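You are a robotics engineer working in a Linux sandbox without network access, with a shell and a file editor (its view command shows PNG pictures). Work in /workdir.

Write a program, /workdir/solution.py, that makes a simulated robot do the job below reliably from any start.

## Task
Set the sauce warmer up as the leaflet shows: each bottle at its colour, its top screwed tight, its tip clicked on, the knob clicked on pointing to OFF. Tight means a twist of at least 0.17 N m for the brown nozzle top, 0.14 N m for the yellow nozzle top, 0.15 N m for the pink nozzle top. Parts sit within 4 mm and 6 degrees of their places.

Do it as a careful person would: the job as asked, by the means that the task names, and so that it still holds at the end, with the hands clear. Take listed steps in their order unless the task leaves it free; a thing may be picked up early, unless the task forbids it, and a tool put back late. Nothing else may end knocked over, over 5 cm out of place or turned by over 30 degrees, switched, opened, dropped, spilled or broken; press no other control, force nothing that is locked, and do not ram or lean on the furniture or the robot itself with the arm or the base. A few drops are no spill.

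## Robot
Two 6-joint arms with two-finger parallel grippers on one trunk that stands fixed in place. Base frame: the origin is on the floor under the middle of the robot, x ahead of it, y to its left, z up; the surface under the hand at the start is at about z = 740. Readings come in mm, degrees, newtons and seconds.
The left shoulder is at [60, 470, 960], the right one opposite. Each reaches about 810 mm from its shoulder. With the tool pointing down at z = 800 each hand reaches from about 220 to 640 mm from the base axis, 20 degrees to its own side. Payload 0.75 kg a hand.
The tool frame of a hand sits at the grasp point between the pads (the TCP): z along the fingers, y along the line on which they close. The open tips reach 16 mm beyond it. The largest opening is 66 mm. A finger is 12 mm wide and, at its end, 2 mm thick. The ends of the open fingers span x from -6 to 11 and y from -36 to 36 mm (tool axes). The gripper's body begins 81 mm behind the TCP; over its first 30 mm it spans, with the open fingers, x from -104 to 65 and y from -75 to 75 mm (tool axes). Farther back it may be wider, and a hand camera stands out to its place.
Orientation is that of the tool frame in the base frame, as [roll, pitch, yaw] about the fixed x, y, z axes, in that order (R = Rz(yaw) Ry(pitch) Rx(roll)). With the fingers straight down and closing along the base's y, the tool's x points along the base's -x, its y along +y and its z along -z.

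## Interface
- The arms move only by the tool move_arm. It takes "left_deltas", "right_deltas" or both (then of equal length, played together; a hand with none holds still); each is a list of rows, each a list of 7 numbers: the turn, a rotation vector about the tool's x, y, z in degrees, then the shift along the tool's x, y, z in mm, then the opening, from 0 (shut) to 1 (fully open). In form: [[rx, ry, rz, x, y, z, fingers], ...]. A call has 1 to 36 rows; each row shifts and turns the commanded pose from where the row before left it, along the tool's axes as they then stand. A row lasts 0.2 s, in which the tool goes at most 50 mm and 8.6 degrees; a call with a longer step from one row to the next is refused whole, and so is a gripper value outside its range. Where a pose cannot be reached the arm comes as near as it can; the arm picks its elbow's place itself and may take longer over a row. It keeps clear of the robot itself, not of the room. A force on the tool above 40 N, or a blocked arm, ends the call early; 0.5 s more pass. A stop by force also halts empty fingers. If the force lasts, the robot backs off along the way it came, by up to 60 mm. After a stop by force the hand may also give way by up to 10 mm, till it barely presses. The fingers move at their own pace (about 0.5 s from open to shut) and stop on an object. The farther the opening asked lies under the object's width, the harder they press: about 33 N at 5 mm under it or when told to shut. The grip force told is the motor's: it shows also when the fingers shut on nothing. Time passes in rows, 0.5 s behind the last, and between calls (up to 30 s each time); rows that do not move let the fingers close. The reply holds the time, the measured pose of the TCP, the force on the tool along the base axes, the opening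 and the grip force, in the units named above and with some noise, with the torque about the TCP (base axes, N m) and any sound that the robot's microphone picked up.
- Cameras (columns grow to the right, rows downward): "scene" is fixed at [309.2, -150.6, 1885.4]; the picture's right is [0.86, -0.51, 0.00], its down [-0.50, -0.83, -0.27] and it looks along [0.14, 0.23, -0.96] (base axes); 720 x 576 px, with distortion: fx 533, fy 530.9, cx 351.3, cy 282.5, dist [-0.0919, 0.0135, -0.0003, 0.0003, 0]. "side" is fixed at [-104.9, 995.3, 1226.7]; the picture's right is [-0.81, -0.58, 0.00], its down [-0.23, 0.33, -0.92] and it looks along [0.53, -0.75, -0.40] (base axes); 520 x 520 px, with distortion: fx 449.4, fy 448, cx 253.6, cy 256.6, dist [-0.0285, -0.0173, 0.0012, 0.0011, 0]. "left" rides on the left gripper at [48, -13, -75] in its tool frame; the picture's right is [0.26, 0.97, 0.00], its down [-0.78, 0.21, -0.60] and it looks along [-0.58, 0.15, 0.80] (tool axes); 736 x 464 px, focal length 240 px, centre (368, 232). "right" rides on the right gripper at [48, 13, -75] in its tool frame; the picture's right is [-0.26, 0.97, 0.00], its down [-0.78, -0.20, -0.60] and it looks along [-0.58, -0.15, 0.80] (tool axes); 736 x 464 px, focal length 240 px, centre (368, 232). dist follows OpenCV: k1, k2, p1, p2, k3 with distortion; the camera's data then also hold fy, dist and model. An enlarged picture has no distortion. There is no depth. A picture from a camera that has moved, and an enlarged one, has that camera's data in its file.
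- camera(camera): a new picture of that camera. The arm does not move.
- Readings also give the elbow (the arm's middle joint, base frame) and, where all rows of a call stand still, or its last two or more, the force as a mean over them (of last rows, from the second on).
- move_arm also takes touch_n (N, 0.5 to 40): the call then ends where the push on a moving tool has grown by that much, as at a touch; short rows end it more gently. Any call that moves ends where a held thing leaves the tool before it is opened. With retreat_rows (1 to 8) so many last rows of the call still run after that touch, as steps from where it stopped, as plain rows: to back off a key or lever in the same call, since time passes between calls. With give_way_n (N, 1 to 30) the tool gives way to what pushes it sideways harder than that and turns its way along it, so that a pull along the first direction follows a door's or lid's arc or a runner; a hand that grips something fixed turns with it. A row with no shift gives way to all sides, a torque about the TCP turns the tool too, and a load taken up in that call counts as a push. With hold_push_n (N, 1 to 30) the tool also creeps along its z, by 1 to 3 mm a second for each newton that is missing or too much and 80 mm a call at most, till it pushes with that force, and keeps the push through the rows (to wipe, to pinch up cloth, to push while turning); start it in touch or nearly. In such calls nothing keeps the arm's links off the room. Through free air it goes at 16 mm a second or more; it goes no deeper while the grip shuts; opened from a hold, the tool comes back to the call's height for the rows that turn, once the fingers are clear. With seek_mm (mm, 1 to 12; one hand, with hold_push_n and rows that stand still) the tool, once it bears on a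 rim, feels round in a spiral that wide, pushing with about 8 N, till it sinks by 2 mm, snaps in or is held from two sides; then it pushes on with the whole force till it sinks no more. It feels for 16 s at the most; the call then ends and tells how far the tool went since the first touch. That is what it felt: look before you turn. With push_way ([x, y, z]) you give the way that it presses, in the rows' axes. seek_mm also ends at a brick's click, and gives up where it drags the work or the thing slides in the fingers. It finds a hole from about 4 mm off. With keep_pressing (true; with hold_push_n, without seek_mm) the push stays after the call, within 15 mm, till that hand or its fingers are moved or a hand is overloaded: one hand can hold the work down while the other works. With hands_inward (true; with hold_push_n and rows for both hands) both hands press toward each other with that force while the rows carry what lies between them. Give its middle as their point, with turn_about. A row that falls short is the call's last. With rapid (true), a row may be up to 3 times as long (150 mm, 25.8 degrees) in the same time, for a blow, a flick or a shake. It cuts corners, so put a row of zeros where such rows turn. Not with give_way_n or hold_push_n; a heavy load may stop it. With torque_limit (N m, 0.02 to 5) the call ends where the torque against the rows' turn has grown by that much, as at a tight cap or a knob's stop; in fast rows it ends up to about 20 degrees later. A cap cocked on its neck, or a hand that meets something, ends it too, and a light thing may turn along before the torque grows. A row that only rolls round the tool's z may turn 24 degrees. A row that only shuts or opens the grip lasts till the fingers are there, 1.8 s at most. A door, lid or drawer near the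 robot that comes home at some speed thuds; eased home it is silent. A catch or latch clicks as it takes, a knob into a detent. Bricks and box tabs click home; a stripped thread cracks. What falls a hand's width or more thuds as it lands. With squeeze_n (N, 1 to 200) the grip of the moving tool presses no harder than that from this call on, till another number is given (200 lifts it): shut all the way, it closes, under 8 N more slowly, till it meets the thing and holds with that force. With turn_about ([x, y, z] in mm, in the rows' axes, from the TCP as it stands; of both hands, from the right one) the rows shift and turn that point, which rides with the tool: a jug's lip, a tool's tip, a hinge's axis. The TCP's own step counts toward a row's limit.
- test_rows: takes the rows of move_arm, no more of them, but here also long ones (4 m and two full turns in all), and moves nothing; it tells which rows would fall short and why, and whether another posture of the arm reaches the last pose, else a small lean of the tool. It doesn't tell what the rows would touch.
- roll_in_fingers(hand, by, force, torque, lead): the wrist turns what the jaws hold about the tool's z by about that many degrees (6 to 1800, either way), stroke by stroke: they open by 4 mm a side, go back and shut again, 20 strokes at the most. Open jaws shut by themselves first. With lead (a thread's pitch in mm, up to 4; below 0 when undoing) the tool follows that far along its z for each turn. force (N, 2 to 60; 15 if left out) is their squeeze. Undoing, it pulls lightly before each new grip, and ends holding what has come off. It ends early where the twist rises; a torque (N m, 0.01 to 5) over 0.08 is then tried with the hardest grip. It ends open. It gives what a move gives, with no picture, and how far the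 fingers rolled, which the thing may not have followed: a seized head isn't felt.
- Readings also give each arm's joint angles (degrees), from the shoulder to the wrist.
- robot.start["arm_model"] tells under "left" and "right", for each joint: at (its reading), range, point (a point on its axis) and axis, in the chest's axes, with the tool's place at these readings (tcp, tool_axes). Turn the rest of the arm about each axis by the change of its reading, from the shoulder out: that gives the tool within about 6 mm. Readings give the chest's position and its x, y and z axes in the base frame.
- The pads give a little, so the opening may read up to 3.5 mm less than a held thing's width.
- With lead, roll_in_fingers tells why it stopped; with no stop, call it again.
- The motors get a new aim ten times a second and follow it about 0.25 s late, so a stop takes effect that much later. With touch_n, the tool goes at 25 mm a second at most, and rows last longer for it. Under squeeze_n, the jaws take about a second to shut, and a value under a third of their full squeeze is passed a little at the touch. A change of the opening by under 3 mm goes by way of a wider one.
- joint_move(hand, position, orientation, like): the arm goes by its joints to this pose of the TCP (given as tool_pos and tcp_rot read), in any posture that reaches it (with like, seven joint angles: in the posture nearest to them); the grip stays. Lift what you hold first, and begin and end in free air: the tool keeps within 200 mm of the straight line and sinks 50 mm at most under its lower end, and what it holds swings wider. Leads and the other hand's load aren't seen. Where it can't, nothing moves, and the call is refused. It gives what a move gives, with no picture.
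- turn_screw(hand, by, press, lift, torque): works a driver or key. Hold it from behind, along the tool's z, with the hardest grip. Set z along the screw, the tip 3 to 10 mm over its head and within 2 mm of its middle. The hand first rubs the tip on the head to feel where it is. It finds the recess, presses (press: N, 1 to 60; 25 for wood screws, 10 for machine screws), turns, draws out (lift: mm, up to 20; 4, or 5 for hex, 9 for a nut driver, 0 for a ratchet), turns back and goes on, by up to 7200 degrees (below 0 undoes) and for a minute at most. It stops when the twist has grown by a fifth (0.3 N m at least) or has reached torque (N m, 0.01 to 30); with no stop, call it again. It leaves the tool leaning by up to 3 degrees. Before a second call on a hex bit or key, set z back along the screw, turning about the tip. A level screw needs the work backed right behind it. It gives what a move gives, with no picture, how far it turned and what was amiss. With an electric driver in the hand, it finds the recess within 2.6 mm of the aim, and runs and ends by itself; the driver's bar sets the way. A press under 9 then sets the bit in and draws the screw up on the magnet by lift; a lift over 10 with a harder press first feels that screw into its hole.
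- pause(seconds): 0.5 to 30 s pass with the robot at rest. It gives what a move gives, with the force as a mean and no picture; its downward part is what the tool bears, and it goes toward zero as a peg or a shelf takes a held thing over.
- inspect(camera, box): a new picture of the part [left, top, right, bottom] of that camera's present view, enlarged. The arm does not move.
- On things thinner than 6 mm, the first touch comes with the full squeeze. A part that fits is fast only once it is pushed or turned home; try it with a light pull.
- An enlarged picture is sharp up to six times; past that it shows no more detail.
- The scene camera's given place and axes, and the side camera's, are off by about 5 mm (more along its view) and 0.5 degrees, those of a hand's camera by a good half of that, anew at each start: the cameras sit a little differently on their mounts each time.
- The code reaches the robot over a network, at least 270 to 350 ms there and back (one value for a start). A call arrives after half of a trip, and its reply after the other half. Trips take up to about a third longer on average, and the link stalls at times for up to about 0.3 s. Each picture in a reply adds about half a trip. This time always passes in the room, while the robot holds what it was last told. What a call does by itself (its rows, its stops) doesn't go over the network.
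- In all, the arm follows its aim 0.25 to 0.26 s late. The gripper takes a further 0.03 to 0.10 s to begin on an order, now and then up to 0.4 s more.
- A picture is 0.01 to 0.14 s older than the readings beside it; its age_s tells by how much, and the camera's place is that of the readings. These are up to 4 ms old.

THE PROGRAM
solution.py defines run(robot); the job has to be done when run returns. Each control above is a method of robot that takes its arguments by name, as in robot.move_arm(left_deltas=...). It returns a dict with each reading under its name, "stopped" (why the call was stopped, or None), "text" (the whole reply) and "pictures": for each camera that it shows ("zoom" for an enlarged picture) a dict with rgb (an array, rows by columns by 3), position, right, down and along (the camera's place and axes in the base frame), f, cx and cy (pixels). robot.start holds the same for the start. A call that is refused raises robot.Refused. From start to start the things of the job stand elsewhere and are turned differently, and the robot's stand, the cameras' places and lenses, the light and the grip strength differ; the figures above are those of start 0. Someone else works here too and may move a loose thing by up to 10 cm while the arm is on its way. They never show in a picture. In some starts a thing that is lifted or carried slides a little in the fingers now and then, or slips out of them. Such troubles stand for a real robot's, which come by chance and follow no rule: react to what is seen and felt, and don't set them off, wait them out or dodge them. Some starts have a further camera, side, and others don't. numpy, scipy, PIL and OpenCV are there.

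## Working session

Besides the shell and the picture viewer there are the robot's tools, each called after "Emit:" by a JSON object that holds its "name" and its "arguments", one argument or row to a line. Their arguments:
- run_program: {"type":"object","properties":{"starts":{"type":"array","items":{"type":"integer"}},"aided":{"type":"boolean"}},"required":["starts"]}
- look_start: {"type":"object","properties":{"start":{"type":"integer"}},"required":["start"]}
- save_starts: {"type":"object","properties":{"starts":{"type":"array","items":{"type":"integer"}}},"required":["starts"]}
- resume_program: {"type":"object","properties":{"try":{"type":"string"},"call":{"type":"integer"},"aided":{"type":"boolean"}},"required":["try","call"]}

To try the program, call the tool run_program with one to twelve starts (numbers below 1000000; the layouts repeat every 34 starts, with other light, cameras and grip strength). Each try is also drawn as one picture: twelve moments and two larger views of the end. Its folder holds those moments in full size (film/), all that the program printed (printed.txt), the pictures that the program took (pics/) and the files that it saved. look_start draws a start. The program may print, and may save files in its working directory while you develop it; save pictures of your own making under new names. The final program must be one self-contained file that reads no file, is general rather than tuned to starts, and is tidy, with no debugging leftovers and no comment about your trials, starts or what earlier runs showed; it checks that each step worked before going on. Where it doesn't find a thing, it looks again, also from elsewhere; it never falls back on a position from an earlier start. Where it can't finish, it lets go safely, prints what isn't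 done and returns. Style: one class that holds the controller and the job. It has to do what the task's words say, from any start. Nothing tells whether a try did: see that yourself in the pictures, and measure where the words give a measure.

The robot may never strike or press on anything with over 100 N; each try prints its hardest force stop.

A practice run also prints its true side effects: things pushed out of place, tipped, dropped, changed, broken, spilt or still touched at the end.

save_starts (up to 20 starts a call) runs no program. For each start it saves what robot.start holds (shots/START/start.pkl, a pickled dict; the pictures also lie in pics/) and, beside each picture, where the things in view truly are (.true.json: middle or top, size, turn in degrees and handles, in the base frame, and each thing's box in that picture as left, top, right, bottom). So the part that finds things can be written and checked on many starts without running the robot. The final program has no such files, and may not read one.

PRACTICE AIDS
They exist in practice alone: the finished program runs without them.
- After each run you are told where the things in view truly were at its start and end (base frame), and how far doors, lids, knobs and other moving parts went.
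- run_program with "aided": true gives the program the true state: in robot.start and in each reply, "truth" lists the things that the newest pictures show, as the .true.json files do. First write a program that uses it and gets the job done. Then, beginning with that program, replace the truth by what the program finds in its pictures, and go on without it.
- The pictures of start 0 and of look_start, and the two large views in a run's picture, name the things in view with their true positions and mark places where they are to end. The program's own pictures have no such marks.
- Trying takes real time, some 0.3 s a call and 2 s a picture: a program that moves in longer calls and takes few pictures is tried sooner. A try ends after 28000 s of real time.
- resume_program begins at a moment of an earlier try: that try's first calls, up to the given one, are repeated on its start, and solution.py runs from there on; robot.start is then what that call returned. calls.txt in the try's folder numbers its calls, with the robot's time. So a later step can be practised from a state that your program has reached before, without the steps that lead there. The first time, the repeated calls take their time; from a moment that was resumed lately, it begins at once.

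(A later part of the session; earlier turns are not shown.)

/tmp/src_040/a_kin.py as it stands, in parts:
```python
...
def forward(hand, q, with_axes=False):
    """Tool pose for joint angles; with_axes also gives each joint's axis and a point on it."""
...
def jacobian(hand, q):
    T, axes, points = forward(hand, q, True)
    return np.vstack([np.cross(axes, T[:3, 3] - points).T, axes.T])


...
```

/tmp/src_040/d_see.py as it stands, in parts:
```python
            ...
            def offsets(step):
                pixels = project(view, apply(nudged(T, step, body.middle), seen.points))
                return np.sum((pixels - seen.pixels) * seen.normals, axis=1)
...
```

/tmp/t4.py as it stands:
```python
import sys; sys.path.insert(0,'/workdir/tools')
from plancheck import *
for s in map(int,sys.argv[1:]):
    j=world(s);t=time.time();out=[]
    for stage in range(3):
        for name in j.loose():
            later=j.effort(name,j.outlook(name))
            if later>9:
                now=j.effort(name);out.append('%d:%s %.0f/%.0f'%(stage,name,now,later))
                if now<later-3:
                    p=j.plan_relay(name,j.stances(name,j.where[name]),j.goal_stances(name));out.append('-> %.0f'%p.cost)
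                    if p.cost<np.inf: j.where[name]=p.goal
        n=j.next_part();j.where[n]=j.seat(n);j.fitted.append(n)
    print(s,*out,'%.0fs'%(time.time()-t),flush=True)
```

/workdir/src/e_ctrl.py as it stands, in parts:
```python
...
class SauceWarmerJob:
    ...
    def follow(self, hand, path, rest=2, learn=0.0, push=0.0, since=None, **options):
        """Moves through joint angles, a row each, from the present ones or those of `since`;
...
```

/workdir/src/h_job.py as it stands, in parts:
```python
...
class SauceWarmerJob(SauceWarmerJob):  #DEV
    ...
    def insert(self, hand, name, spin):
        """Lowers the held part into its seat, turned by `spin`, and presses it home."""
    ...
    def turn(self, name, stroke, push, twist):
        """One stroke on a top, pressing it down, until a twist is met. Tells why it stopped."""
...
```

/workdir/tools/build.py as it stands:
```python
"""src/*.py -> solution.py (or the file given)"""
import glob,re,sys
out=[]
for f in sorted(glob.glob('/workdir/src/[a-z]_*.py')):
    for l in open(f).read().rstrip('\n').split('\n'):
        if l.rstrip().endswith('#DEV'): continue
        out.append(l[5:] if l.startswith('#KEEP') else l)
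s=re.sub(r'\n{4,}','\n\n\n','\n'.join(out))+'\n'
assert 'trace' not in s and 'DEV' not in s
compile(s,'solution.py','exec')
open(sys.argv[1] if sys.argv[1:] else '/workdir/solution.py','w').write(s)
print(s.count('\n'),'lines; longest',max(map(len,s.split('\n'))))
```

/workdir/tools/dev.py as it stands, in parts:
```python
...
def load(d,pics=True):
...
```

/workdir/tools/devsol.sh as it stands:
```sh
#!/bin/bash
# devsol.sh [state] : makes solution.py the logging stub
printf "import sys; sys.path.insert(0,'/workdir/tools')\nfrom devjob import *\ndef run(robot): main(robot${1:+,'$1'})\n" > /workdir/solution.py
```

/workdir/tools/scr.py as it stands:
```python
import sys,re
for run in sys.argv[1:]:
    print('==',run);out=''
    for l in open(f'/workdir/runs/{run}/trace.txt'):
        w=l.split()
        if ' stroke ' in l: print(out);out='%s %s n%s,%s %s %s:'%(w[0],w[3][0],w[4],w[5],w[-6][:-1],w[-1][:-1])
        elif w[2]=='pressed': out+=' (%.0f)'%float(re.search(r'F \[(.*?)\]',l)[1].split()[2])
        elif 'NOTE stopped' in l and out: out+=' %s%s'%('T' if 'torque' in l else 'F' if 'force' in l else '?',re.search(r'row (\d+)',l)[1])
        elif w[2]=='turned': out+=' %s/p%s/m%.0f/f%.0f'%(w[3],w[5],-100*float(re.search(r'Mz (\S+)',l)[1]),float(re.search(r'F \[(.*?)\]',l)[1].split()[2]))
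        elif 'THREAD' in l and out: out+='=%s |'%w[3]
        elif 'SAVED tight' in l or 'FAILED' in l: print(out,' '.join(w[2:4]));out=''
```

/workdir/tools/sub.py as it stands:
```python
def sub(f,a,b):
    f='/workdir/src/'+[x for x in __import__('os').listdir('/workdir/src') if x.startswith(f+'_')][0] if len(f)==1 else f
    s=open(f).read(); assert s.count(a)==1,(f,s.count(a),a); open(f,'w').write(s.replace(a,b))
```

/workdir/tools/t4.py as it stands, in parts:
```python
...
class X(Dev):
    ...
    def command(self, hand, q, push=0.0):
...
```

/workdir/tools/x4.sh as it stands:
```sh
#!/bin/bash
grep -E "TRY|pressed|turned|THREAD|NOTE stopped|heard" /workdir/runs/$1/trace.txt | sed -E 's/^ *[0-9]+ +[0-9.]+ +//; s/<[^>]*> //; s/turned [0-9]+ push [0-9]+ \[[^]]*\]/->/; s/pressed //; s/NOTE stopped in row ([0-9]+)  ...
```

Emit:
{"name": "resume_program", "arguments": {
  "try": "047_start249",
  "call": 300,
  "aided": true
}}

```text
start 249: the program ran to its end; ended at 862 s after 120 calls; force stops 0; side effects: none; picture: runs/051_start249/film.png
truly, at the start (base frame, mm): warmer housing middle [543.0, 222.0, 788.0], turned -95.0 degrees; water pan middle [699.0, 568.0, 782.0], turned -17.0 degrees; bottle plate middle [474.0, 671.0, 757.0], turned -107.0 degrees; brown squeeze bottle middle [577.0, -277.0, 814.0], turned 156.0 degrees; yellow squeeze bottle middle [680.0, -47.0, 814.0], turned -38.0 degrees; pink squeeze bottle middle [573.0, 3.0, 814.0], turned -79.0 degrees; brown nozzle top middle [401.0, 62.0, 761.0], turned -122.0 degrees; brown tip cap middle [513.0, -2.0, 749.0], turned 158.0 degrees; yellow nozzle top middle [355.0, -39.0, 761.0], turned -58.0 degrees; yellow tip cap middle [332.0, -190.0, 749.0],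 turned -114.0 degrees; pink nozzle top middle [599.0, -121.0, 761.0], turned -172.0 degrees; pink tip cap middle [652.0, 152.0, 749.0], turned -44.0 degrees; thermostat knob middle [358.0, 146.0, 753.0], turned -117.0 degrees; leaflet middle [778.0, 254.0, 873.0], turned -90.0 degrees
truly, at the end (base frame, mm): warmer housing middle [539.0, 220.0, 788.0], turned -95.0 degrees; water pan middle [546.0, 251.0, 802.0], turned -95.0 degrees; bottle plate middle [546.0, 250.0, 851.0], turned -95.0 degrees; brown squeeze bottle middle [551.0, 321.0, 838.0], turned 153.0 degrees; yellow squeeze bottle middle [546.0, 251.0, 838.0], turned 32.0 degrees; pink squeeze bottle middle [541.0, 180.0, 838.0], turned 5.0 degrees; brown nozzle top middle [551.0, 321.0, 921.0], turned -179.0 degrees; brown tip cap middle [513.0, -2.0, 749.0], turned 158.0 degrees; yellow nozzle top middle [355.0, -39.0, 761.0], turned -58.0 degrees; yellow tip cap middle [332.0, -190.0, 749.0], turned -114.0 degrees; pink nozzle top middle [599.0, -121.0, 761.0], turned -172.0 degrees; pink tip cap middle [312.0, 253.0, 749.0], turned 0.0 degrees; thermostat knob middle [358.0, 146.0, 753.0], turned -117.0 degrees; leaflet middle [778.0, 254.0, 873.0], turned -90.0 degrees
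resumed /workdir/runs/047_start249/state_brown_top.pkl 623.8 623.4
```

Emit:
{"name": "resume_program", "arguments": {
  "try": "047_start256",
  "call": 559,
  "aided": true
}}

```text
start 256: the program ran to its end; ended at 1465 s after 151 calls; force stops 0; side effects: none; picture: runs/052_start256/film.png
truly, at the start (base frame, mm): warmer housing middle [472.0, 107.0, 788.0], turned -89.0 degrees; water pan middle [536.0, 490.0, 782.0], turned 98.0 degrees; bottle plate middle [352.0, 420.0, 757.0], turned -71.0 degrees; brown squeeze bottle middle [484.0, -246.0, 814.0], turned -2.0 degrees; yellow squeeze bottle middle [526.0, -138.0, 814.0], turned -4.0 degrees; pink squeeze bottle middle [598.0, -236.0, 814.0], turned 130.0 degrees; brown nozzle top middle [349.0, -38.0, 761.0], turned 8.0 degrees; brown tip cap middle [362.0, 47.0, 749.0], turned 56.0 degrees; yellow nozzle top middle [391.0, -266.0, 761.0], turned -114.0 degrees; yellow tip cap middle [389.0, -100.0, 749.0], turned -57.0 degrees; pink nozzle top middle [574.0, -346.0, 761.0], turned -108.0 degrees; pink tip cap middle [570.0, -28.0, 749.0], turned 30.0 degrees; thermostat knob middle [302.0, 60.0, 753.0], turned -100.0 degrees; leaflet middle [699.0, 39.0, 873.0], turned -88.0 degrees
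truly, at the end (base frame, mm): warmer housing middle [469.0, 111.0, 788.0], turned -87.0 degrees; water pan middle [472.0, 143.0, 802.0], turned 92.0 degrees; bottle plate middle [471.0, 144.0, 851.0], turned -88.0 degrees; brown squeeze bottle middle [469.0, 215.0, 838.0], turned 156.0 degrees; yellow squeeze bottle middle [472.0, 144.0, 838.0], turned -154.0 degrees; pink squeeze bottle middle [474.0, 72.0, 838.0], turned 95.0 degrees; brown nozzle top middle [469.0, 215.0, 921.0], turned 46.0 degrees; brown tip cap middle [362.0, 47.0, 749.0], turned 56.0 degrees; yellow nozzle top middle [472.0, 144.0, 921.0], turned 38.0 degrees; yellow tip cap middle [389.0, -100.0, 749.0], turned -57.0 degrees; pink nozzle top middle [474.0, 72.0, 921.0], turned -81.0 degrees; pink tip cap middle [341.0, -119.0, 749.0], turned 60.0 degrees; thermostat knob middle [302.0, 60.0, 753.0], turned -100.0 degrees; leaflet middle [699.0, 39.0, 873.0], turned -88.0 degrees
resumed /workdir/runs/047_start256/state_pink_top.pkl 1185.6 1185.2
```

```bash
cd /workdir && for r in runs/051_* runs/052_*; do echo $r; tools/x4.sh $(basename $r) | sed -E 's/M \[[^]]*\] //g'; done
```

```text
runs/051_start249
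=0 t0 H 539.00 220.00 -95.00 
F [12.6 0.1 17.2] Mz -0 z 0.23 -> F [11.5 -0.9 20.7] Mz 9 z 0.44 =275 t0 H 539.00 220.00 -95.00 
TRY 11 0 8 F [-2.2 -10.8 20.2] Mz 5 z 2.31 -> F [0.7 -12.4 20.6] Mz 15 z 2.40 =316 t0 H 539.00 220.00 -95.00 
TRY 11 0 -8 F [10.2 11.3 24.2] Mz -10 z -1.94 -> F [-0.5 12.4 17.7] Mz 3 z -2.12 =-6 t0 H 539.00 220.00 -95.00 
TRY 11 0 8 F [-14.5 -9.7 16.3] Mz 11 z 1.72 -> F [6.9 -11.9 21.8] Mz 14 z 2.20 =35 t0 H 539.00 220.00 -95.00 
TRY 11 0 -8 F [-7.0 13.5 17.2] Mz -13 z -1.85 -> F [1.3 12.2 17.8] Mz 3 z -2.32 =73 t0 H 539.00 220.00 -95.00 
TRY 11 0 8 F [2.3 -11.1 20.2] Mz 11 z 2.21 -> F [-6.9 -12.7 17.3] Mz 13 z 2.30 =115 t0 H 539.00 220.00 -95.00 
TRY 11 0 -8 F [-1.9 12.5 20.9] Mz -11 z -1.83 -> F [3.8 12.0 23.4] Mz -0 z -2.13 =155 t0 H 539.00 220.00 -95.00 
TRY 11 0 8 F [-13.9 -11.1 15.2] Mz 9 z 2.19 -> F [1.7 -11.7 21.0] Mz 14 z 2.21 =195 t0 H 539.00 220.00 -95.00 
TRY 11 0 -8 F [1.1 11.9 20.7] Mz -11 z -1.74 -> F [-14.3 11.4 16.8] Mz -1 z -2.03 =234 t0 H 539.00 220.00 -95.00 
TRY 11 0 8 F [-1.3 -11.9 17.7] Mz 10 z 2.09 -> F [-9.6 -10.7 15.6] Mz 13 z 2.32 =275 t0 H 539.00 220.00 -95.00 
TRY 11 0 -8 F [4.1 11.2 22.5] Mz -9 z -1.64 -> F [5.2 13.1 24.7] Mz 6 z -2.02 =315 t0 H 539.00 220.00 -95.00 
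TRY 11 0 8 F [-13.2 -10.6 16.8] Mz 15 z 1.83 -> F [-3.7 -11.7 20.2] Mz 41 z 2.21 =-8 t0 H 539.00 220.00 -95.00 
TRY 11 0 -8 F [13.0 12.7 25.9] Mz -9 z -1.93 STOP3torque -> F [-1.4 -0.9 2.3] Mz -8 z -2.04 =-5 t0 H 539.00 220.00 -95.00 
runs/052_start256
=0 t1 H 469.00 111.00 -87.00 
F [3.6 -1.0 13.2] Mz 1 z 7.05 -> F [-18.6 -2.0 5.8] Mz 4 z -6.53 =107 t0 H 469.00 111.00 -87.00 
F [-10.4 1.2 7.0] Mz 1 z 7.14 -> F [-20.3 -3.2 3.3] Mz 6 z -6.65 =219 t0 H 469.00 111.00 -87.00 
F [14.6 0.2 16.6] Mz -1 z 7.02 -> F [-19.2 -2.2 6.3] Mz 11 z -6.91 =-30 t0 H 469.00 111.00 -87.00 
TRY 11 0 8 F [-11.2 -11.5 18.2] Mz 4 z 3.65 -> F [-19.5 -14.3 16.6] Mz 2 z 2.25 =10 t0 H 469.00 111.00 -87.00 
TRY 11 0 -8 F [-14.8 12.5 20.5] Mz -6 z -0.76 -> F [13.4 12.5 29.3] Mz -0 z -4.19 =49 t0 H 469.00 111.00 -87.00 
TRY 11 0 8 F [-18.0 -10.7 16.1] Mz 2 z 3.70 -> F [3.1 -12.9 25.7] Mz 16 z 2.26 =88 t0 H 469.00 111.00 -87.00 
TRY 11 0 -8 F [-15.8 11.7 16.9] Mz -9 z -0.87 -> F [-16.5 9.9 15.4] Mz 1 z -3.90 =126 t0 H 469.00 111.00 -87.00 
TRY 11 0 8 F [19.7 -9.5 26.0] Mz 10 z 3.62 -> F [5.2 -14.0 21.2] Mz 12 z 2.06 =166 t0 H 469.00 111.00 -87.00 
TRY 11 0 -8 F [20.0 11.4 28.9] Mz -1 z -1.56 -> F [5.0 11.2 21.0] Mz 1 z -4.09 =206 t0 H 469.00 111.00 -87.00 
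TRY 11 0 8 F [14.3 -12.1 22.6] Mz 2 z 3.73 -> F [-3.4 -14.2 19.1] Mz 7 z 2.45 =246 t0 H 469.00 111.00 -87.00 
TRY 11 0 -8 F [18.3 13.5 28.5] Mz -2 z -1.36 -> F [10.9 11.4 20.4] Mz 2 z -4.03 =284 t0 H 469.00 111.00 -87.00 
TRY 11 0 8 F [-8.4 -11.0 17.7] Mz 2 z 3.41 -> F [-15.5 -14.0 14.9] Mz 10 z 1.94 =323 t0 H 469.00 111.00 -87.00 
TRY 11 0 -8 F [18.8 14.5 29.1] Mz -10 z -1.07 STOP9torque -> F [2.3 0.5 2.5] Mz -3 z -3.82 =-8 t0 H 469.00 111.00 -87.00 
TRY 11 0 8 F [3.5 -10.3 18.8] Mz 10 z 3.32 STOP3torque -> F [-3.0 0.7 1.6] Mz -5 z 3.32 =-6 t0 H 469.00 111.00 -87.00 
TRY 11 0 -8 F [-16.6 12.7 15.2] Mz -5 z -1.05 STOP3torque -> F [0.9 0.5 1.8] Mz -3 z -1.55 =-5 t0 H 469.00 111.00 -87.00 
```

```bash
cd /workdir && cp -r src /tmp/src_047 && cat tools/sub.py && python3 - <<'EOF'
import sys; sys.path.insert(0,'tools')
from sub import sub
sub('e','YIELD = np.radians([0, 0.4, 0.3, 4.0, 1.4, 0]) / 1000        # a joint','YIELD = np.radians([0.4, 0.4, 0.3, 3.4, 1.4, 0]) / 1000      # a joint')
sub('e','''    def command(self, hand, q, push=0.0):
        """The pose to command for true joint angles and a downward push (N): the joints sag, trail
        by their friction and give under the load."""
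        _, _, points = forward(hand, q, True)''','''    def command(self, hand, q, push=0.0, aside=0.0):
        """The pose to command for true joint angles and a downward push (N), with a share of it
        across the arm too: the joints sag, trail by their friction and give under the load."""
        _, axes, points = forward(hand, q, True)''')
sub('e','''        return forward(hand, q - self.offsets[hand] + lag - push * YIELD * jacobian(hand, q)[2])''',
'''        loads = push * (aside * axes[1] - UP) @ jacobian(hand, q)[:3]
        return forward(hand, q - self.offsets[hand] + lag + YIELD * loads)''')
sub('e','def follow(self, hand, path, rest=2, learn=0.0, push=0.0, since=None, **options):','def follow(self, hand, path, rest=2, learn=0.0, push=0.0, aside=0.0, since=None, **options):')
sub('e','self.command(hand, q, force)','self.command(hand, q, force, aside)')
sub('h','''    def turn(self, name, stroke, push, twist):
        """One stroke on a top, pressing it down, until a twist is met. Tells why it stopped."""''','''    def turn(self, name, stroke, twist, push, aside=0.0):
        """One stroke on a top, pressing on it, until a twist is met. Tells why it stopped."""''')
sub('h','''        stopped = self.follow(hand, path[[0] * 8], rest=0, push=push * np.linspace(0.1, 1, 8) ** 0.7)''',
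'''        stopped = self.follow(hand, path[[0] * 8], rest=0, aside=aside,
                              push=push * np.linspace(0.1, 1, 8) ** 0.7)''')
sub('h','''        stopped = stopped or self.follow(hand, path[1:], rest=0, push=push, since=path[0],
                                         torque_limit=twist)''','''        stopped = stopped or self.follow(hand, path[1:], rest=0, aside=aside, push=push, since=path[0],
                                         torque_limit=twist)''')
sub('h','''        """Runs a top down its thread in long strokes. Then tightens it in short ones, pressing hard
        so that its bottle stands firm, until the twist asked for has been met three times."""''','''        """Runs a top down its thread in long strokes. Then tightens it in short ones, pressing its
        bottle down and against the side of its hole so that it doesn't turn along, until more than
        the twist asked for has been met three times."""''')
sub('h','self.turn(name, long, 5.0, tight + 0.08)','self.turn(name, long, tight + 0.08, 5.0)')
sub('h','''        push, met = 13.0, 0
        for attempt in range(14):
            if attempt in (5, 7, 9, 11) and not met:
                self.turn(name, long, 8.0, tight + 0.08)
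            stopped = self.turn(name, short, push, tight + np.interp(attempt, (2, 5), (0.08, 0.02)))
            met += "torque" in stopped
            push += 0.5 if "torque" in stopped else -2 if stopped else 1.5
''','''        push, met = 11.0, 0
        for attempt in range(16):
            if attempt in (4, 6, 8, 10) and not met:
                self.turn(name, long, tight + 0.08, 8.0)
            twist = tight + np.interp(attempt, (4, 10), (0.08, 0.03))
            stopped = self.turn(name, short, twist, push, -0.73 * (-1) ** attempt)
            met += "torque" in stopped
            push += 0 if "torque" in stopped else -1.5 if stopped else 0.5
''')
EOF
tools/devsol.sh; python3 tools/build.py /tmp/sol_new.py
```

```text
def sub(f,a,b):
    f='/workdir/src/'+[x for x in __import__('os').listdir('/workdir/src') if x.startswith(f+'_')][0] if len(f)==1 else f
    s=open(f).read(); assert s.count(a)==1,(f,s.count(a),a); open(f,'w').write(s.replace(a,b))
2239 lines; longest 117
```

Emit:
{"name": "run_program", "arguments": {
  "starts": [301,304,307,313,318,324],
  "aided": true
}}

```text
start 301: the program ran to its end; ended at 1537 s after 693 calls; force stops 0; side effects: none; picture: runs/053_start301/film.png
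truly, at the start (base frame, mm): warmer housing middle [444.0, 200.0, 788.0], turned -95.0 degrees; water pan middle [612.0, 573.0, 782.0], turned 158.0 degrees; bottle plate middle [395.0, 534.0, 757.0], turned -93.0 degrees; brown squeeze bottle middle [706.0, -239.0, 814.0], turned -59.0 degrees; yellow squeeze bottle middle [492.0, -26.0, 814.0], turned -101.0 degrees; pink squeeze bottle middle [602.0, -173.0, 814.0], turned 153.0 degrees; brown nozzle top middle [376.0, -45.0, 761.0], turned 155.0 degrees; brown tip cap middle [438.0, -149.0, 749.0], turned -79.0 degrees; yellow nozzle top middle [376.0, -116.0, 761.0], turned -78.0 degrees; yellow tip cap middle [285.0, -219.0, 749.0], turned 122.0 degrees; pink nozzle top middle [524.0, -206.0, 761.0], turned 158.0 degrees; pink tip cap middle [298.0, 142.0, 749.0], turned 66.0 degrees; thermostat knob middle [324.0, 61.0, 753.0], turned -16.0 degrees; leaflet middle [706.0, 125.0, 873.0], turned -91.0 degrees
truly, at the end (base frame, mm): warmer housing middle [444.0, 200.0, 788.0], turned -95.0 degrees; water pan middle [450.0, 230.0, 802.0], turned 85.0 degrees; bottle plate middle [449.0, 229.0, 851.0], turned -95.0 degrees; brown squeeze bottle middle [455.0, 301.0, 838.0], turned 124.0 degrees; yellow squeeze bottle middle [449.0, 230.0, 838.0], turned 93.0 degrees; pink squeeze bottle middle [444.0, 157.0, 838.0], turned -27.0 degrees; brown nozzle top middle [455.0, 301.0, 921.0], turned -22.0 degrees; brown tip cap middle [455.0, 301.0, 942.0], turned -69.0 degrees; yellow nozzle top middle [449.0, 230.0, 921.0], turned 66.0 degrees; yellow tip cap middle [449.0, 230.0, 942.0], turned 102.0 degrees; pink nozzle top middle [444.0, 157.0, 921.0], turned -70.0 degrees; pink tip cap middle [444.0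, 157.0, 942.0], turned 77.0 degrees; thermostat knob middle [439.0, 81.0, 840.0], turned -94.0 degrees
fitted 12 real 1409 cpu 129

start 304: the program ran to its end; ended at 1484 s after 708 calls; force stops 0; side effects: none; picture: runs/053_start304/film.png
truly, at the start (base frame, mm): warmer housing middle [530.0, 244.0, 788.0], turned -92.0 degrees; water pan middle [636.0, 623.0, 782.0], turned -125.0 degrees; bottle plate middle [448.0, 581.0, 757.0], turned -98.0 degrees; brown squeeze bottle middle [555.0, -202.0, 814.0], turned -12.0 degrees; yellow squeeze bottle middle [614.0, 5.0, 814.0], turned -76.0 degrees; pink squeeze bottle middle [707.0, -98.0, 814.0], turned -27.0 degrees; brown nozzle top middle [470.0, 6.0, 761.0], turned 33.0 degrees; brown tip cap middle [295.0, 38.0, 749.0], turned -74.0 degrees; yellow nozzle top middle [527.0, -67.0, 761.0], turned 166.0 degrees; yellow tip cap middle [634.0, -241.0, 749.0], turned -19.0 degrees; pink nozzle top middle [372.0, -145.0, 761.0], turned 53.0 degrees; pink tip cap middle [325.0, -1.0, 749.0], turned 89.0 degrees; thermostat knob middle [378.0, 211.0, 753.0], turned -65.0 degrees
truly, at the end (base frame, mm): warmer housing middle [530.0, 244.0, 788.0], turned -92.0 degrees; water pan middle [536.0, 276.0, 802.0], turned 88.0 degrees; bottle plate middle [537.0, 278.0, 851.0], turned -92.0 degrees; brown squeeze bottle middle [540.0, 348.0, 838.0], turned 139.0 degrees; yellow squeeze bottle middle [536.0, 278.0, 838.0], turned 132.0 degrees; pink squeeze bottle middle [534.0, 207.0, 838.0], turned 94.0 degrees; brown nozzle top middle [540.0, 348.0, 921.0], turned -174.0 degrees; brown tip cap middle [540.0, 348.0, 942.0], turned -31.0 degrees; yellow nozzle top middle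 [536.0, 278.0, 921.0], turned -147.0 degrees; yellow tip cap middle [536.0, 278.0, 942.0], turned 68.0 degrees; pink nozzle top middle [534.0, 207.0, 921.0], turned -124.0 degrees; pink tip cap middle [534.0, 207.0, 942.0], turned 117.0 degrees; thermostat knob middle [530.0, 125.0, 840.0], turned -92.0 degrees
fitted 12 real 1402 cpu 128

start 307: the program ran to its end; ended at 1562 s after 709 calls; force stops 0; side effects: none; picture: runs/053_start307/film.png
truly, at the start (base frame, mm): warmer housing middle [455.0, 212.0, 788.0], turned -86.0 degrees; water pan middle [540.0, 530.0, 782.0], turned -102.0 degrees; bottle plate middle [294.0, 458.0, 757.0], turned -95.0 degrees; brown squeeze bottle middle [558.0, -172.0, 814.0], turned 110.0 degrees; yellow squeeze bottle middle [495.0, -72.0, 814.0], turned -124.0 degrees; pink squeeze bottle middle [578.0, -79.0, 814.0], turned 104.0 degrees; brown nozzle top middle [408.0, -35.0, 761.0], turned -121.0 degrees; brown tip cap middle [529.0, 18.0, 749.0], turned 100.0 degrees; yellow nozzle top middle [380.0, -115.0, 761.0], turned -171.0 degrees; yellow tip cap middle [268.0, -95.0, 749.0], turned 46.0 degrees; pink nozzle top middle [399.0, -197.0, 761.0], turned 162.0 degrees; pink tip cap middle [278.0, 112.0, 749.0], turned 165.0 degrees; thermostat knob middle [343.0, 110.0, 753.0], turned -83.0 degrees
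truly, at the end (base frame, mm): warmer housing middle [455.0, 212.0, 788.0], turned -86.0 degrees; water pan middle [459.0, 245.0, 802.0], turned 94.0 degrees; bottle plate middle [459.0, 247.0, 851.0], turned -86.0 degrees; brown squeeze bottle middle [453.0, 316.0, 838.0], turned -51.0 degrees; yellow squeeze bottle middle [459.0, 246.0, 838.0], turned 135.0 degrees; pink squeeze bottle middle [464.0, 177.0, 838.0], turned -54.0 degrees; brown nozzle top middle [453.0, 317.0, 921.0], turned 64.0 degrees; brown tip cap middle [453.0, 317.0, 942.0], turned 120.0 degrees; yellow nozzle top middle [459.0, 246.0, 921.0], turned 40.0 degrees; yellow tip cap middle [459.0, 246.0, 942.0], turned 95.0 degrees; pink nozzle top middle [464.0, 177.0, 921.0], turned -79.0 degrees; pink tip cap middle [464.0, 177.0, 942.0], turned 139.0 degrees; thermostat knob middle [469.0, 94.0, 840.0], turned -86.0 degrees
fitted 12 real 1391 cpu 137

start 313: the program ran to its end; ended at 1510 s after 702 calls; force stops 0; side effects: sw caramel tip is still touched; picture: runs/053_start313/film.png
truly, at the start (base frame, mm): warmer housing middle [511.0, 100.0, 788.0], turned -88.0 degrees; water pan middle [534.0, 427.0, 782.0], turned -98.0 degrees; bottle plate middle [322.0, 352.0, 757.0], turned -73.0 degrees; brown squeeze bottle middle [727.0, -245.0, 814.0], turned -160.0 degrees; yellow squeeze bottle middle [381.0, -102.0, 814.0], turned 5.0 degrees; pink squeeze bottle middle [617.0, -216.0, 814.0], turned -154.0 degrees; brown nozzle top middle [508.0, -154.0, 761.0], turned -94.0 degrees; brown tip cap middle [379.0, -330.0, 749.0], turned -22.0 degrees; yellow nozzle top middle [371.0, -231.0, 761.0], turned 136.0 degrees; yellow tip cap middle [605.0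, -299.0, 749.0], turned -85.0 degrees; pink nozzle top middle [531.0, -221.0, 761.0], turned -76.0 degrees; pink tip cap middle [578.0, -120.0, 749.0], turned 52.0 degrees; thermostat knob middle [332.0, -30.0, 753.0], turned 74.0 degrees; leaflet middle [711.0, 83.0, 873.0], turned -90.0 degrees
truly, at the end (base frame, mm): warmer housing middle [511.0, 100.0, 788.0], turned -88.0 degrees; water pan middle [514.0, 131.0, 802.0], turned 92.0 degrees; bottle plate middle [513.0, 130.0, 851.0], turned -88.0 degrees; brown squeeze bottle middle [511.0, 202.0, 838.0], turned 113.0 degrees; yellow squeeze bottle middle [514.0, 131.0, 838.0], turned 81.0 degrees; pink squeeze bottle middle [516.0, 58.0, 838.0], turned -62.0 degrees; brown nozzle top middle [511.0, 202.0, 921.0], turned 88.0 degrees; brown tip cap middle [511.0, 202.0, 942.0], turned -36.0 degrees; yellow nozzle top middle [514.0, 131.0, 921.0], turned -58.0 degrees; yellow tip cap middle [606.0, -301.0, 771.0], turned -86.0 degrees; pink nozzle top middle [516.0, 58.0, 921.0], turned 123.0 degrees; pink tip cap middle [578.0, -120.0, 749.0], turned 52.0 degrees; thermostat knob middle [332.0, -30.0, 753.0], turned 74.0 degrees; leaflet middle [711.0, 83.0, 873.0], turned -90.0 degrees
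FAILED TypeError("'NoneType' object is not subscriptable")
fitted 9 real 1317 cpu 101

start 318: the program ran to its end; ended at 1499 s after 700 calls; force stops 0; side effects: none; picture: runs/053_start318/film.png
truly, at the start (base frame, mm): warmer housing middle [455.0, 212.0, 788.0], turned -95.0 degrees; water pan middle [536.0, 514.0, 782.0], turned -93.0 degrees; bottle plate middle [373.0, 554.0, 757.0], turned -83.0 degrees; brown squeeze bottle middle [715.0, -243.0, 814.0], turned -31.0 degrees; yellow squeeze bottle middle [535.0, -16.0, 814.0], turned -53.0 degrees; pink squeeze bottle middle [576.0, -161.0, 814.0], turned 178.0 degrees; brown nozzle top middle [408.0, 9.0, 761.0], turned -106.0 degrees; brown tip cap middle [259.0, 55.0, 749.0], turned 93.0 degrees; yellow nozzle top middle [388.0, -101.0, 761.0], turned -36.0 degrees; yellow tip cap middle [509.0, -245.0, 749.0], turned 177.0 degrees; pink nozzle top middle [364.0, -167.0, 761.0], turned 171.0 degrees; pink tip cap middle [318.0, 240.0, 749.0], turned -43.0 degrees; thermostat knob middle [276.0, 135.0, 753.0], turned 73.0 degrees; leaflet middle [713.0, 200.0, 873.0], turned -91.0 degrees
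truly, at the end (base frame, mm): warmer housing middle [455.0, 212.0, 788.0], turned -95.0 degrees; water pan middle [464.0, 244.0, 802.0], turned 85.0 degrees; bottle plate middle [463.0, 246.0, 851.0], turned -95.0 degrees; brown squeeze bottle middle [469.0, 316.0, 838.0], turned 33.0 degrees; yellow squeeze bottle middle [463.0, 245.0, 838.0], turned -169.0 degrees; pink squeeze bottle middle [456.0, 175.0, 838.0], turned -20.0 degrees; brown nozzle top middle [469.0, 316.0, 921.0], turned 167.0 degrees; brown tip cap middle [469.0, 316.0, 942.0], turned 117.0 degrees; yellow nozzle top middle [463.0, 245.0, 921.0], turned 150.0 degrees; yellow tip cap middle [463.0, 245.0, 942.0], turned -158.0 degrees; pink nozzle top middle [456.0, 175.0, 921.0], turned -98.0 degrees; pink tip cap middle [456.0, 175.0, 942.0], turned -33.0 degrees; thermostat knob middle [449.0, 93.0, 840.0], turned -95.0 degrees
fitted 12 real 1345 cpu 109

start 324: the program ran to its end; ended at 1583 s after 760 calls; force stops 0; side effects: none; picture: runs/053_start324/film.png
truly, at the start (base frame, mm): warmer housing middle [472.0, 107.0, 788.0], turned -89.0 degrees; water pan middle [536.0, 490.0, 782.0], turned 98.0 degrees; bottle plate middle [352.0, 420.0, 757.0], turned -71.0 degrees; brown squeeze bottle middle [484.0, -246.0, 814.0], turned -2.0 degrees; yellow squeeze bottle middle [526.0, -138.0, 814.0], turned -4.0 degrees; pink squeeze bottle middle [598.0, -236.0, 814.0], turned 130.0 degrees; brown nozzle top middle [349.0, -38.0, 761.0], turned 8.0 degrees; brown tip cap middle [362.0, 47.0, 749.0], turned 56.0 degrees; yellow nozzle top middle [390.0, -266.0, 761.0], turned -114.0 degrees; yellow tip cap middle [389.0, -101.0, 749.0], turned -57.0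 degrees; pink nozzle top middle [573.0, -346.0, 761.0], turned -108.0 degrees; pink tip cap middle [570.0, -28.0, 749.0], turned 30.0 degrees; thermostat knob middle [302.0, 60.0, 753.0], turned -100.0 degrees; leaflet middle [699.0, 39.0, 873.0], turned -88.0 degrees
truly, at the end (base frame, mm): warmer housing middle [467.0, 108.0, 788.0], turned -88.0 degrees; water pan middle [471.0, 140.0, 802.0], turned 92.0 degrees; bottle plate middle [470.0, 138.0, 851.0], turned -88.0 degrees; brown squeeze bottle middle [467.0, 211.0, 838.0], turned -168.0 degrees; yellow squeeze bottle middle [470.0, 139.0, 838.0], turned -178.0 degrees; pink squeeze bottle middle [472.0, 69.0, 838.0], turned -92.0 degrees; brown nozzle top middle [467.0, 211.0, 921.0], turned 142.0 degrees; brown tip cap middle [467.0, 211.0, 942.0], turned 28.0 degrees; yellow nozzle top middle [470.0, 139.0, 921.0], turned 15.0 degrees; yellow tip cap middle [470.0, 139.0, 942.0], turned -94.0 degrees; pink nozzle top middle [472.0, 69.0, 921.0], turned 28.0 degrees; pink tip cap middle [472.0, 69.0, 942.0], turned 136.0 degrees; thermostat knob middle [477.0, -11.0, 840.0], turned -88.0 degrees
fitted 12 real 1411 cpu 124
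```

```bash
cd /workdir; python3 tools/scr.py $(cd runs; ls -d 053_*) | sed -E 's/\([0-9]+\) [0-9]+\/p5\/[^=]*=//g' | grep -v '^$' | cut -c1-400; grep -H "FAILED\|LOST\|CLINGS\|crack" runs/053_*/trace.txt | cut -c1-250
```

```text
== 053_start301
226 l n36,11 t0.0 t0.0:=0 | 275 | 190 | -18 | (29) T4 852/p11/m-6/f4=-9 | (24) 892/p11/m35/f23=0 | (23) T4 904/p12/m-2/f4=0 | (23) T5 916/p12/m-11/f4=1 | SAVED tight
329 l n36,11 t0.0 t0.0:=0 | 277 | 187 | -17 | (18) 880/p11/m28/f16=-1 | (25) 920/p12/m41/f21=-1 | (22) T6 940/p12/m-6/f5=-1 | (24) T10 972/p12/m-6/f6=-1 | (27) T3 976/p12/m-6/f6=-1 | SAVED tight
453 l n36,11 t0.0 t0.0:=0 | 274 | 189 | -15 | (22) T9 864/p11/m-6/f2=1 | (24) T9 892/p11/m-7/f3=1 | (19) T3 900/p11/m-4/f5=0 | SAVED tight
== 053_start304
231 l n36,11 t0.0 t0.0:=0 | 239 | 137 | -22 | (22) T5 856/p11/m-3/f7=-9 | (18) 896/p11/m34/f24=0 | (25) T3 904/p12/m-12/f6=0 | (21) 944/p12/m33/f25=0 | (24) T4 952/p12/m-10/f7=0 | SAVED tight
355 l n36,11 t0.0 t0.0:=0 | 277 | 189 | -17 | (25) T4 852/p11/m-4/f5=-6 | (18) 892/p11/m30/f22=-1 | (23) T3 900/p12/m-8/f6=0 | (19) 940/p12/m33/f27=0 | (28) T3 944/p12/m-8/f6=0 | SAVED tight
481 l n36,11 t0.0 t0.0:=0 | 277 | 189 | -20 | (23) T4 852/p11/m-13/f9=-10 | (17) 892/p11/m29/f21=0 | (21) T3 892/p12/m-12/f3=0 | (21) T3 896/p12/m-11/f8=0 | SAVED tight
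== 053_start307
272 l n36,11 t0.0 t0.0:=0 | 273 | 188 | -19 | (29) T6 856/p11/m-3/f2=-7 | (24) T7 876/p11/m-16/f5=0 | (27) T6 892/p11/m0/f3=1 | SAVED tight
368 l n36,11 t0.0 t0.0:=0 | 277 | 186 | -10 | (24) T5 856/p11/m-10/f6=0 | (18) T5 868/p11/m-11/f6=-1 | (24) T3 876/p11/m-3/f6=-1 | SAVED tight
481 l n36,11 t0.0 t0.0:=0 | 274 | 184 | -11 | (24) 880/p11/m30/f15=1 | (18) T4 892/p12/m1/f6=1 | (22) T3 896/p12/m-8/f8=1 | (23) T3 904/p12/m-8/f6=1 | SAVED tight
== 053_start313
250 l n36,11 t0.0 t0.0:=0 | 274 | 186 | -16 | (23) T5 852/p11/m-4/f0=-7 | (21) T9 880/p11/m-7/f-1=0 | (21) T3 888/p11/m-6/f-0=0 | SAVED tight
366 l n18,11 t4.0 t4.0:=0 | 130 | 261 | 23 | 143 | 270 | -25 | -17 | (28) T8 972/p11/m-4/f0=0 | (15) T7 996/p11/m-4/f0=-1 | (16) T3 1004/p11/m-4/f0=-1 | SAVED tight
522 l n14,11 t22.0 t16.0:=0 | 99 | 196 | 292 | 29 | 125 | 223 | 324 | -23 | -22 | (24) T4 948/p11/m-1/f8=-11 | (17) T9 976/p11/m-0/f6=0 | (15) T3 980/p11/m-3/f8=-1 | SAVED tight
 FAILED Traceback
runs/053_start313/trace.txt: 702 1509.8 FAILED Traceback (most recent call last):Traceback (most recent call last):
  File "/workdir/tools/scr.py", line 7, in <module>
    elif w[2]=='pressed': out+=' (%.0f)'%float(re.search(r'F \[(.*?)\]',l)[1].split()[2])
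         ~^^^
IndexError: list index out of range
```

```bash
cd /workdir && tail -50 runs/053_start313/trace.txt | cut -c1-170; python3 tools/scr.py 053_start318 053_start324 | sed -E 's/\([0-9]+\) [0-9]+\/p5\/[^=]*=//g' | grep -v '^$' | cut -c1-300
```

```text
 682 1472.4 click 3 [-0.2  0.5  0.1] <517.9 200.8 954.5 y137.8 t0.7> F [5.4 -2.6 12.0] Mz 0.004 op 12.40 30.50
 683 1474.1    NOTE heard: snap
 683 1474.1 click 8 [-0.5  0.8 -0.8] <517.7 201.1 953.6 y137.9 t0.7> F [-8.8 4.9 12.7] Mz 0.008 op 12.40 30.90
 689 1483.5 measure brown tip 0.79 1.00 <516.3 202.7 931.5 y-87.5 t0.1> [-0.03 0.25 -0.26] 
 689 1483.5 seated brown tip [-0.00 0.25 -0.26] -0.25 -0.00
 689 1483.5 SAVED brown tip
 689 1483.5 plan yellow tip 3.73 right False <0.8 0.2 22.4 y-165.0 t5.0> <331.5 40.0 740.0 y60.0 t0.0>
 692 1494.0 measure yellow tip 0.91 1.00 <612.2 -300.6 740.5 y0.0 t0.0> [0.6 -1.9 0.5] 
 693 1496.6 settle [-0.7 3.2 -2.1] [0.10 0.28 0.46]
 694 1498.0 settle [1.12 0.69 -1.20] [0.28 -0.19 -0.23]
 695 1500.2 settle [-0.8 -0.5 -2.0] [0.04 0.23 -0.12]
 696 1501.6 settle [-0.9 1.9 -0.0] [0.17 0.11 0.04]
 697 1503.1 settle [0.5 2.2 1.6] [0.15 -0.14 0.09]
 698 1504.6 settle [0.4 2.1 1.6] [0.13 -0.14 0.28]
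 699 1506.1 settle [0.4 2.0 1.6] [0.13 -0.13 0.27]
 700 1507.8 shut 12.20 30.50 [0.8 -2.5 -1.6]
 702 1509.8 held yellow tip 0.53 0.80 [1.5 0.1 -2.3] [0.1 -21.3 0.0] 12.20
 702 1509.8 FAILED Traceback (most recent call last):
  File "/workdir/tools/devjob.py", line 70, in main
    try: j.work()
         ~~~~~~^^
  File "/workdir/src/h_job.py", line 394, in work
    self.assemble()
    ~~~~~~~~~~~~~^^
  File "/workdir/src/h_job.py", line 358, in assemble
    self.place(name)
    ~~~~~~~~~~^^^^^^
  File "/workdir/src/h_job.py", line 233, in place
    plan = self.fetch(name)
  File "/workdir/src/g_hand.py", line 447, in fetch
    self.set_down(plan.hand, plan.goal, plan.grip.opening)
    ~~~~~~~~~~~~~^^^^^^^^^^^^^^^^^^^^^^^^^^^^^^^^^^^^^^^^^
  File "/workdir/src/g_hand.py", line 291, in set_down
    self.travel(hand, shifted(spot, 22 * UP) @ inv(self.held[hand][1]), 30)
    ~~~~~~~~~~~^^^^^^^^^^^^^^^^^^^^^^^^^^^^^^^^^^^^^^^^^^^^^^^^^^^^^^^^^^^^
  File "/workdir/src/e_ctrl.py", line 278, in travel
    path = self.route(hand, goal)
  File "/workdir/src/e_ctrl.py", line 246, in route
    ends = [(T[:3, 3], gap_at(q)) for T, q in ((start, self.joints(hand)),
                       ~~~~~~^^^
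  File "/workdir/src/e_ctrl.py", line 243, in gap_at
    balls = self.arm_balls(hand, q, opening, self.held.get(hand))
  File "/workdir/src/e_ctrl.py", line 205, in arm_balls
    T, _, points = forward(hand, q, True)
                   ~~~~~~~^^^^^^^^^^^^^^^
  File "/workdir/src/a_kin.py", line 93, in forward
    waist = rot_z(q[0])
                  ~^^^
TypeError: 'NoneType' object is not subscriptable

== 053_start318
240 l n36,11 t0.0 t0.0:=0 | 269 | 185 | -20 | (25) T10 876/p11/m-4/f0=1 | (18) 916/p11/m32/f21=0 | (28) T8 940/p12/m-4/f4=0 | (21) 980/p12/m46/f17=0 | (18) 1020/p12/m14/f23=0 | (18) T3 1028/p12/m-2/f-0=1 | SAVED tight
367 l n36,11 t0.0 t0.0:=0 | 265 | 182 | -18 | (25) 880/p11/m25/f19=0 | (20) T3 888/p12/m-8/f5=0 | (24) T3 892/p12/m-8/f4=1 | (20) T7 912/p12/m-14/f5=0 | SAVED tight
480 l n36,11 t0.0 t0.0:=0 | 276 | 190 | -17 | (20) T9 868/p11/m-7/f-1=-1 | (17) 908/p11/m44/f24=0 | (25) T3 912/p12/m-3/f1=-1 | (19) T5 924/p12/m-7/f4=0 | SAVED tight
== 053_start324
285 l n36,11 t0.0 t0.0:=0 | 276 | 193 | -20 | (23) T10 872/p11/m-1/f5=0 | (21) T5 884/p11/m-9/f4=0 | (22) T3 888/p11/m-7/f5=0 | SAVED tight
390 l n36,11 t0.0 t0.0:=0 | 274 | 192 | -11 | (16) T6 856/p11/m-6/f4=-1 | (22) 896/p11/m30/f20=-1 | (21) T3 900/p12/m-11/f7=0 | (23) T4 908/p12/m-8/f6=-1 | SAVED tight
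503 l n14,11 t4.0 t4.0:=0 | 93 | 189 | 270 | 12 | 100 | 187 | 284 | -21 | -21 | (30) T4 948/p11/m-7/f4=-9 | (16) T4 960/p11/m-7/f0=-2 | (29) T3 968/p11/m-4/f3=0 | SAVED tight
```

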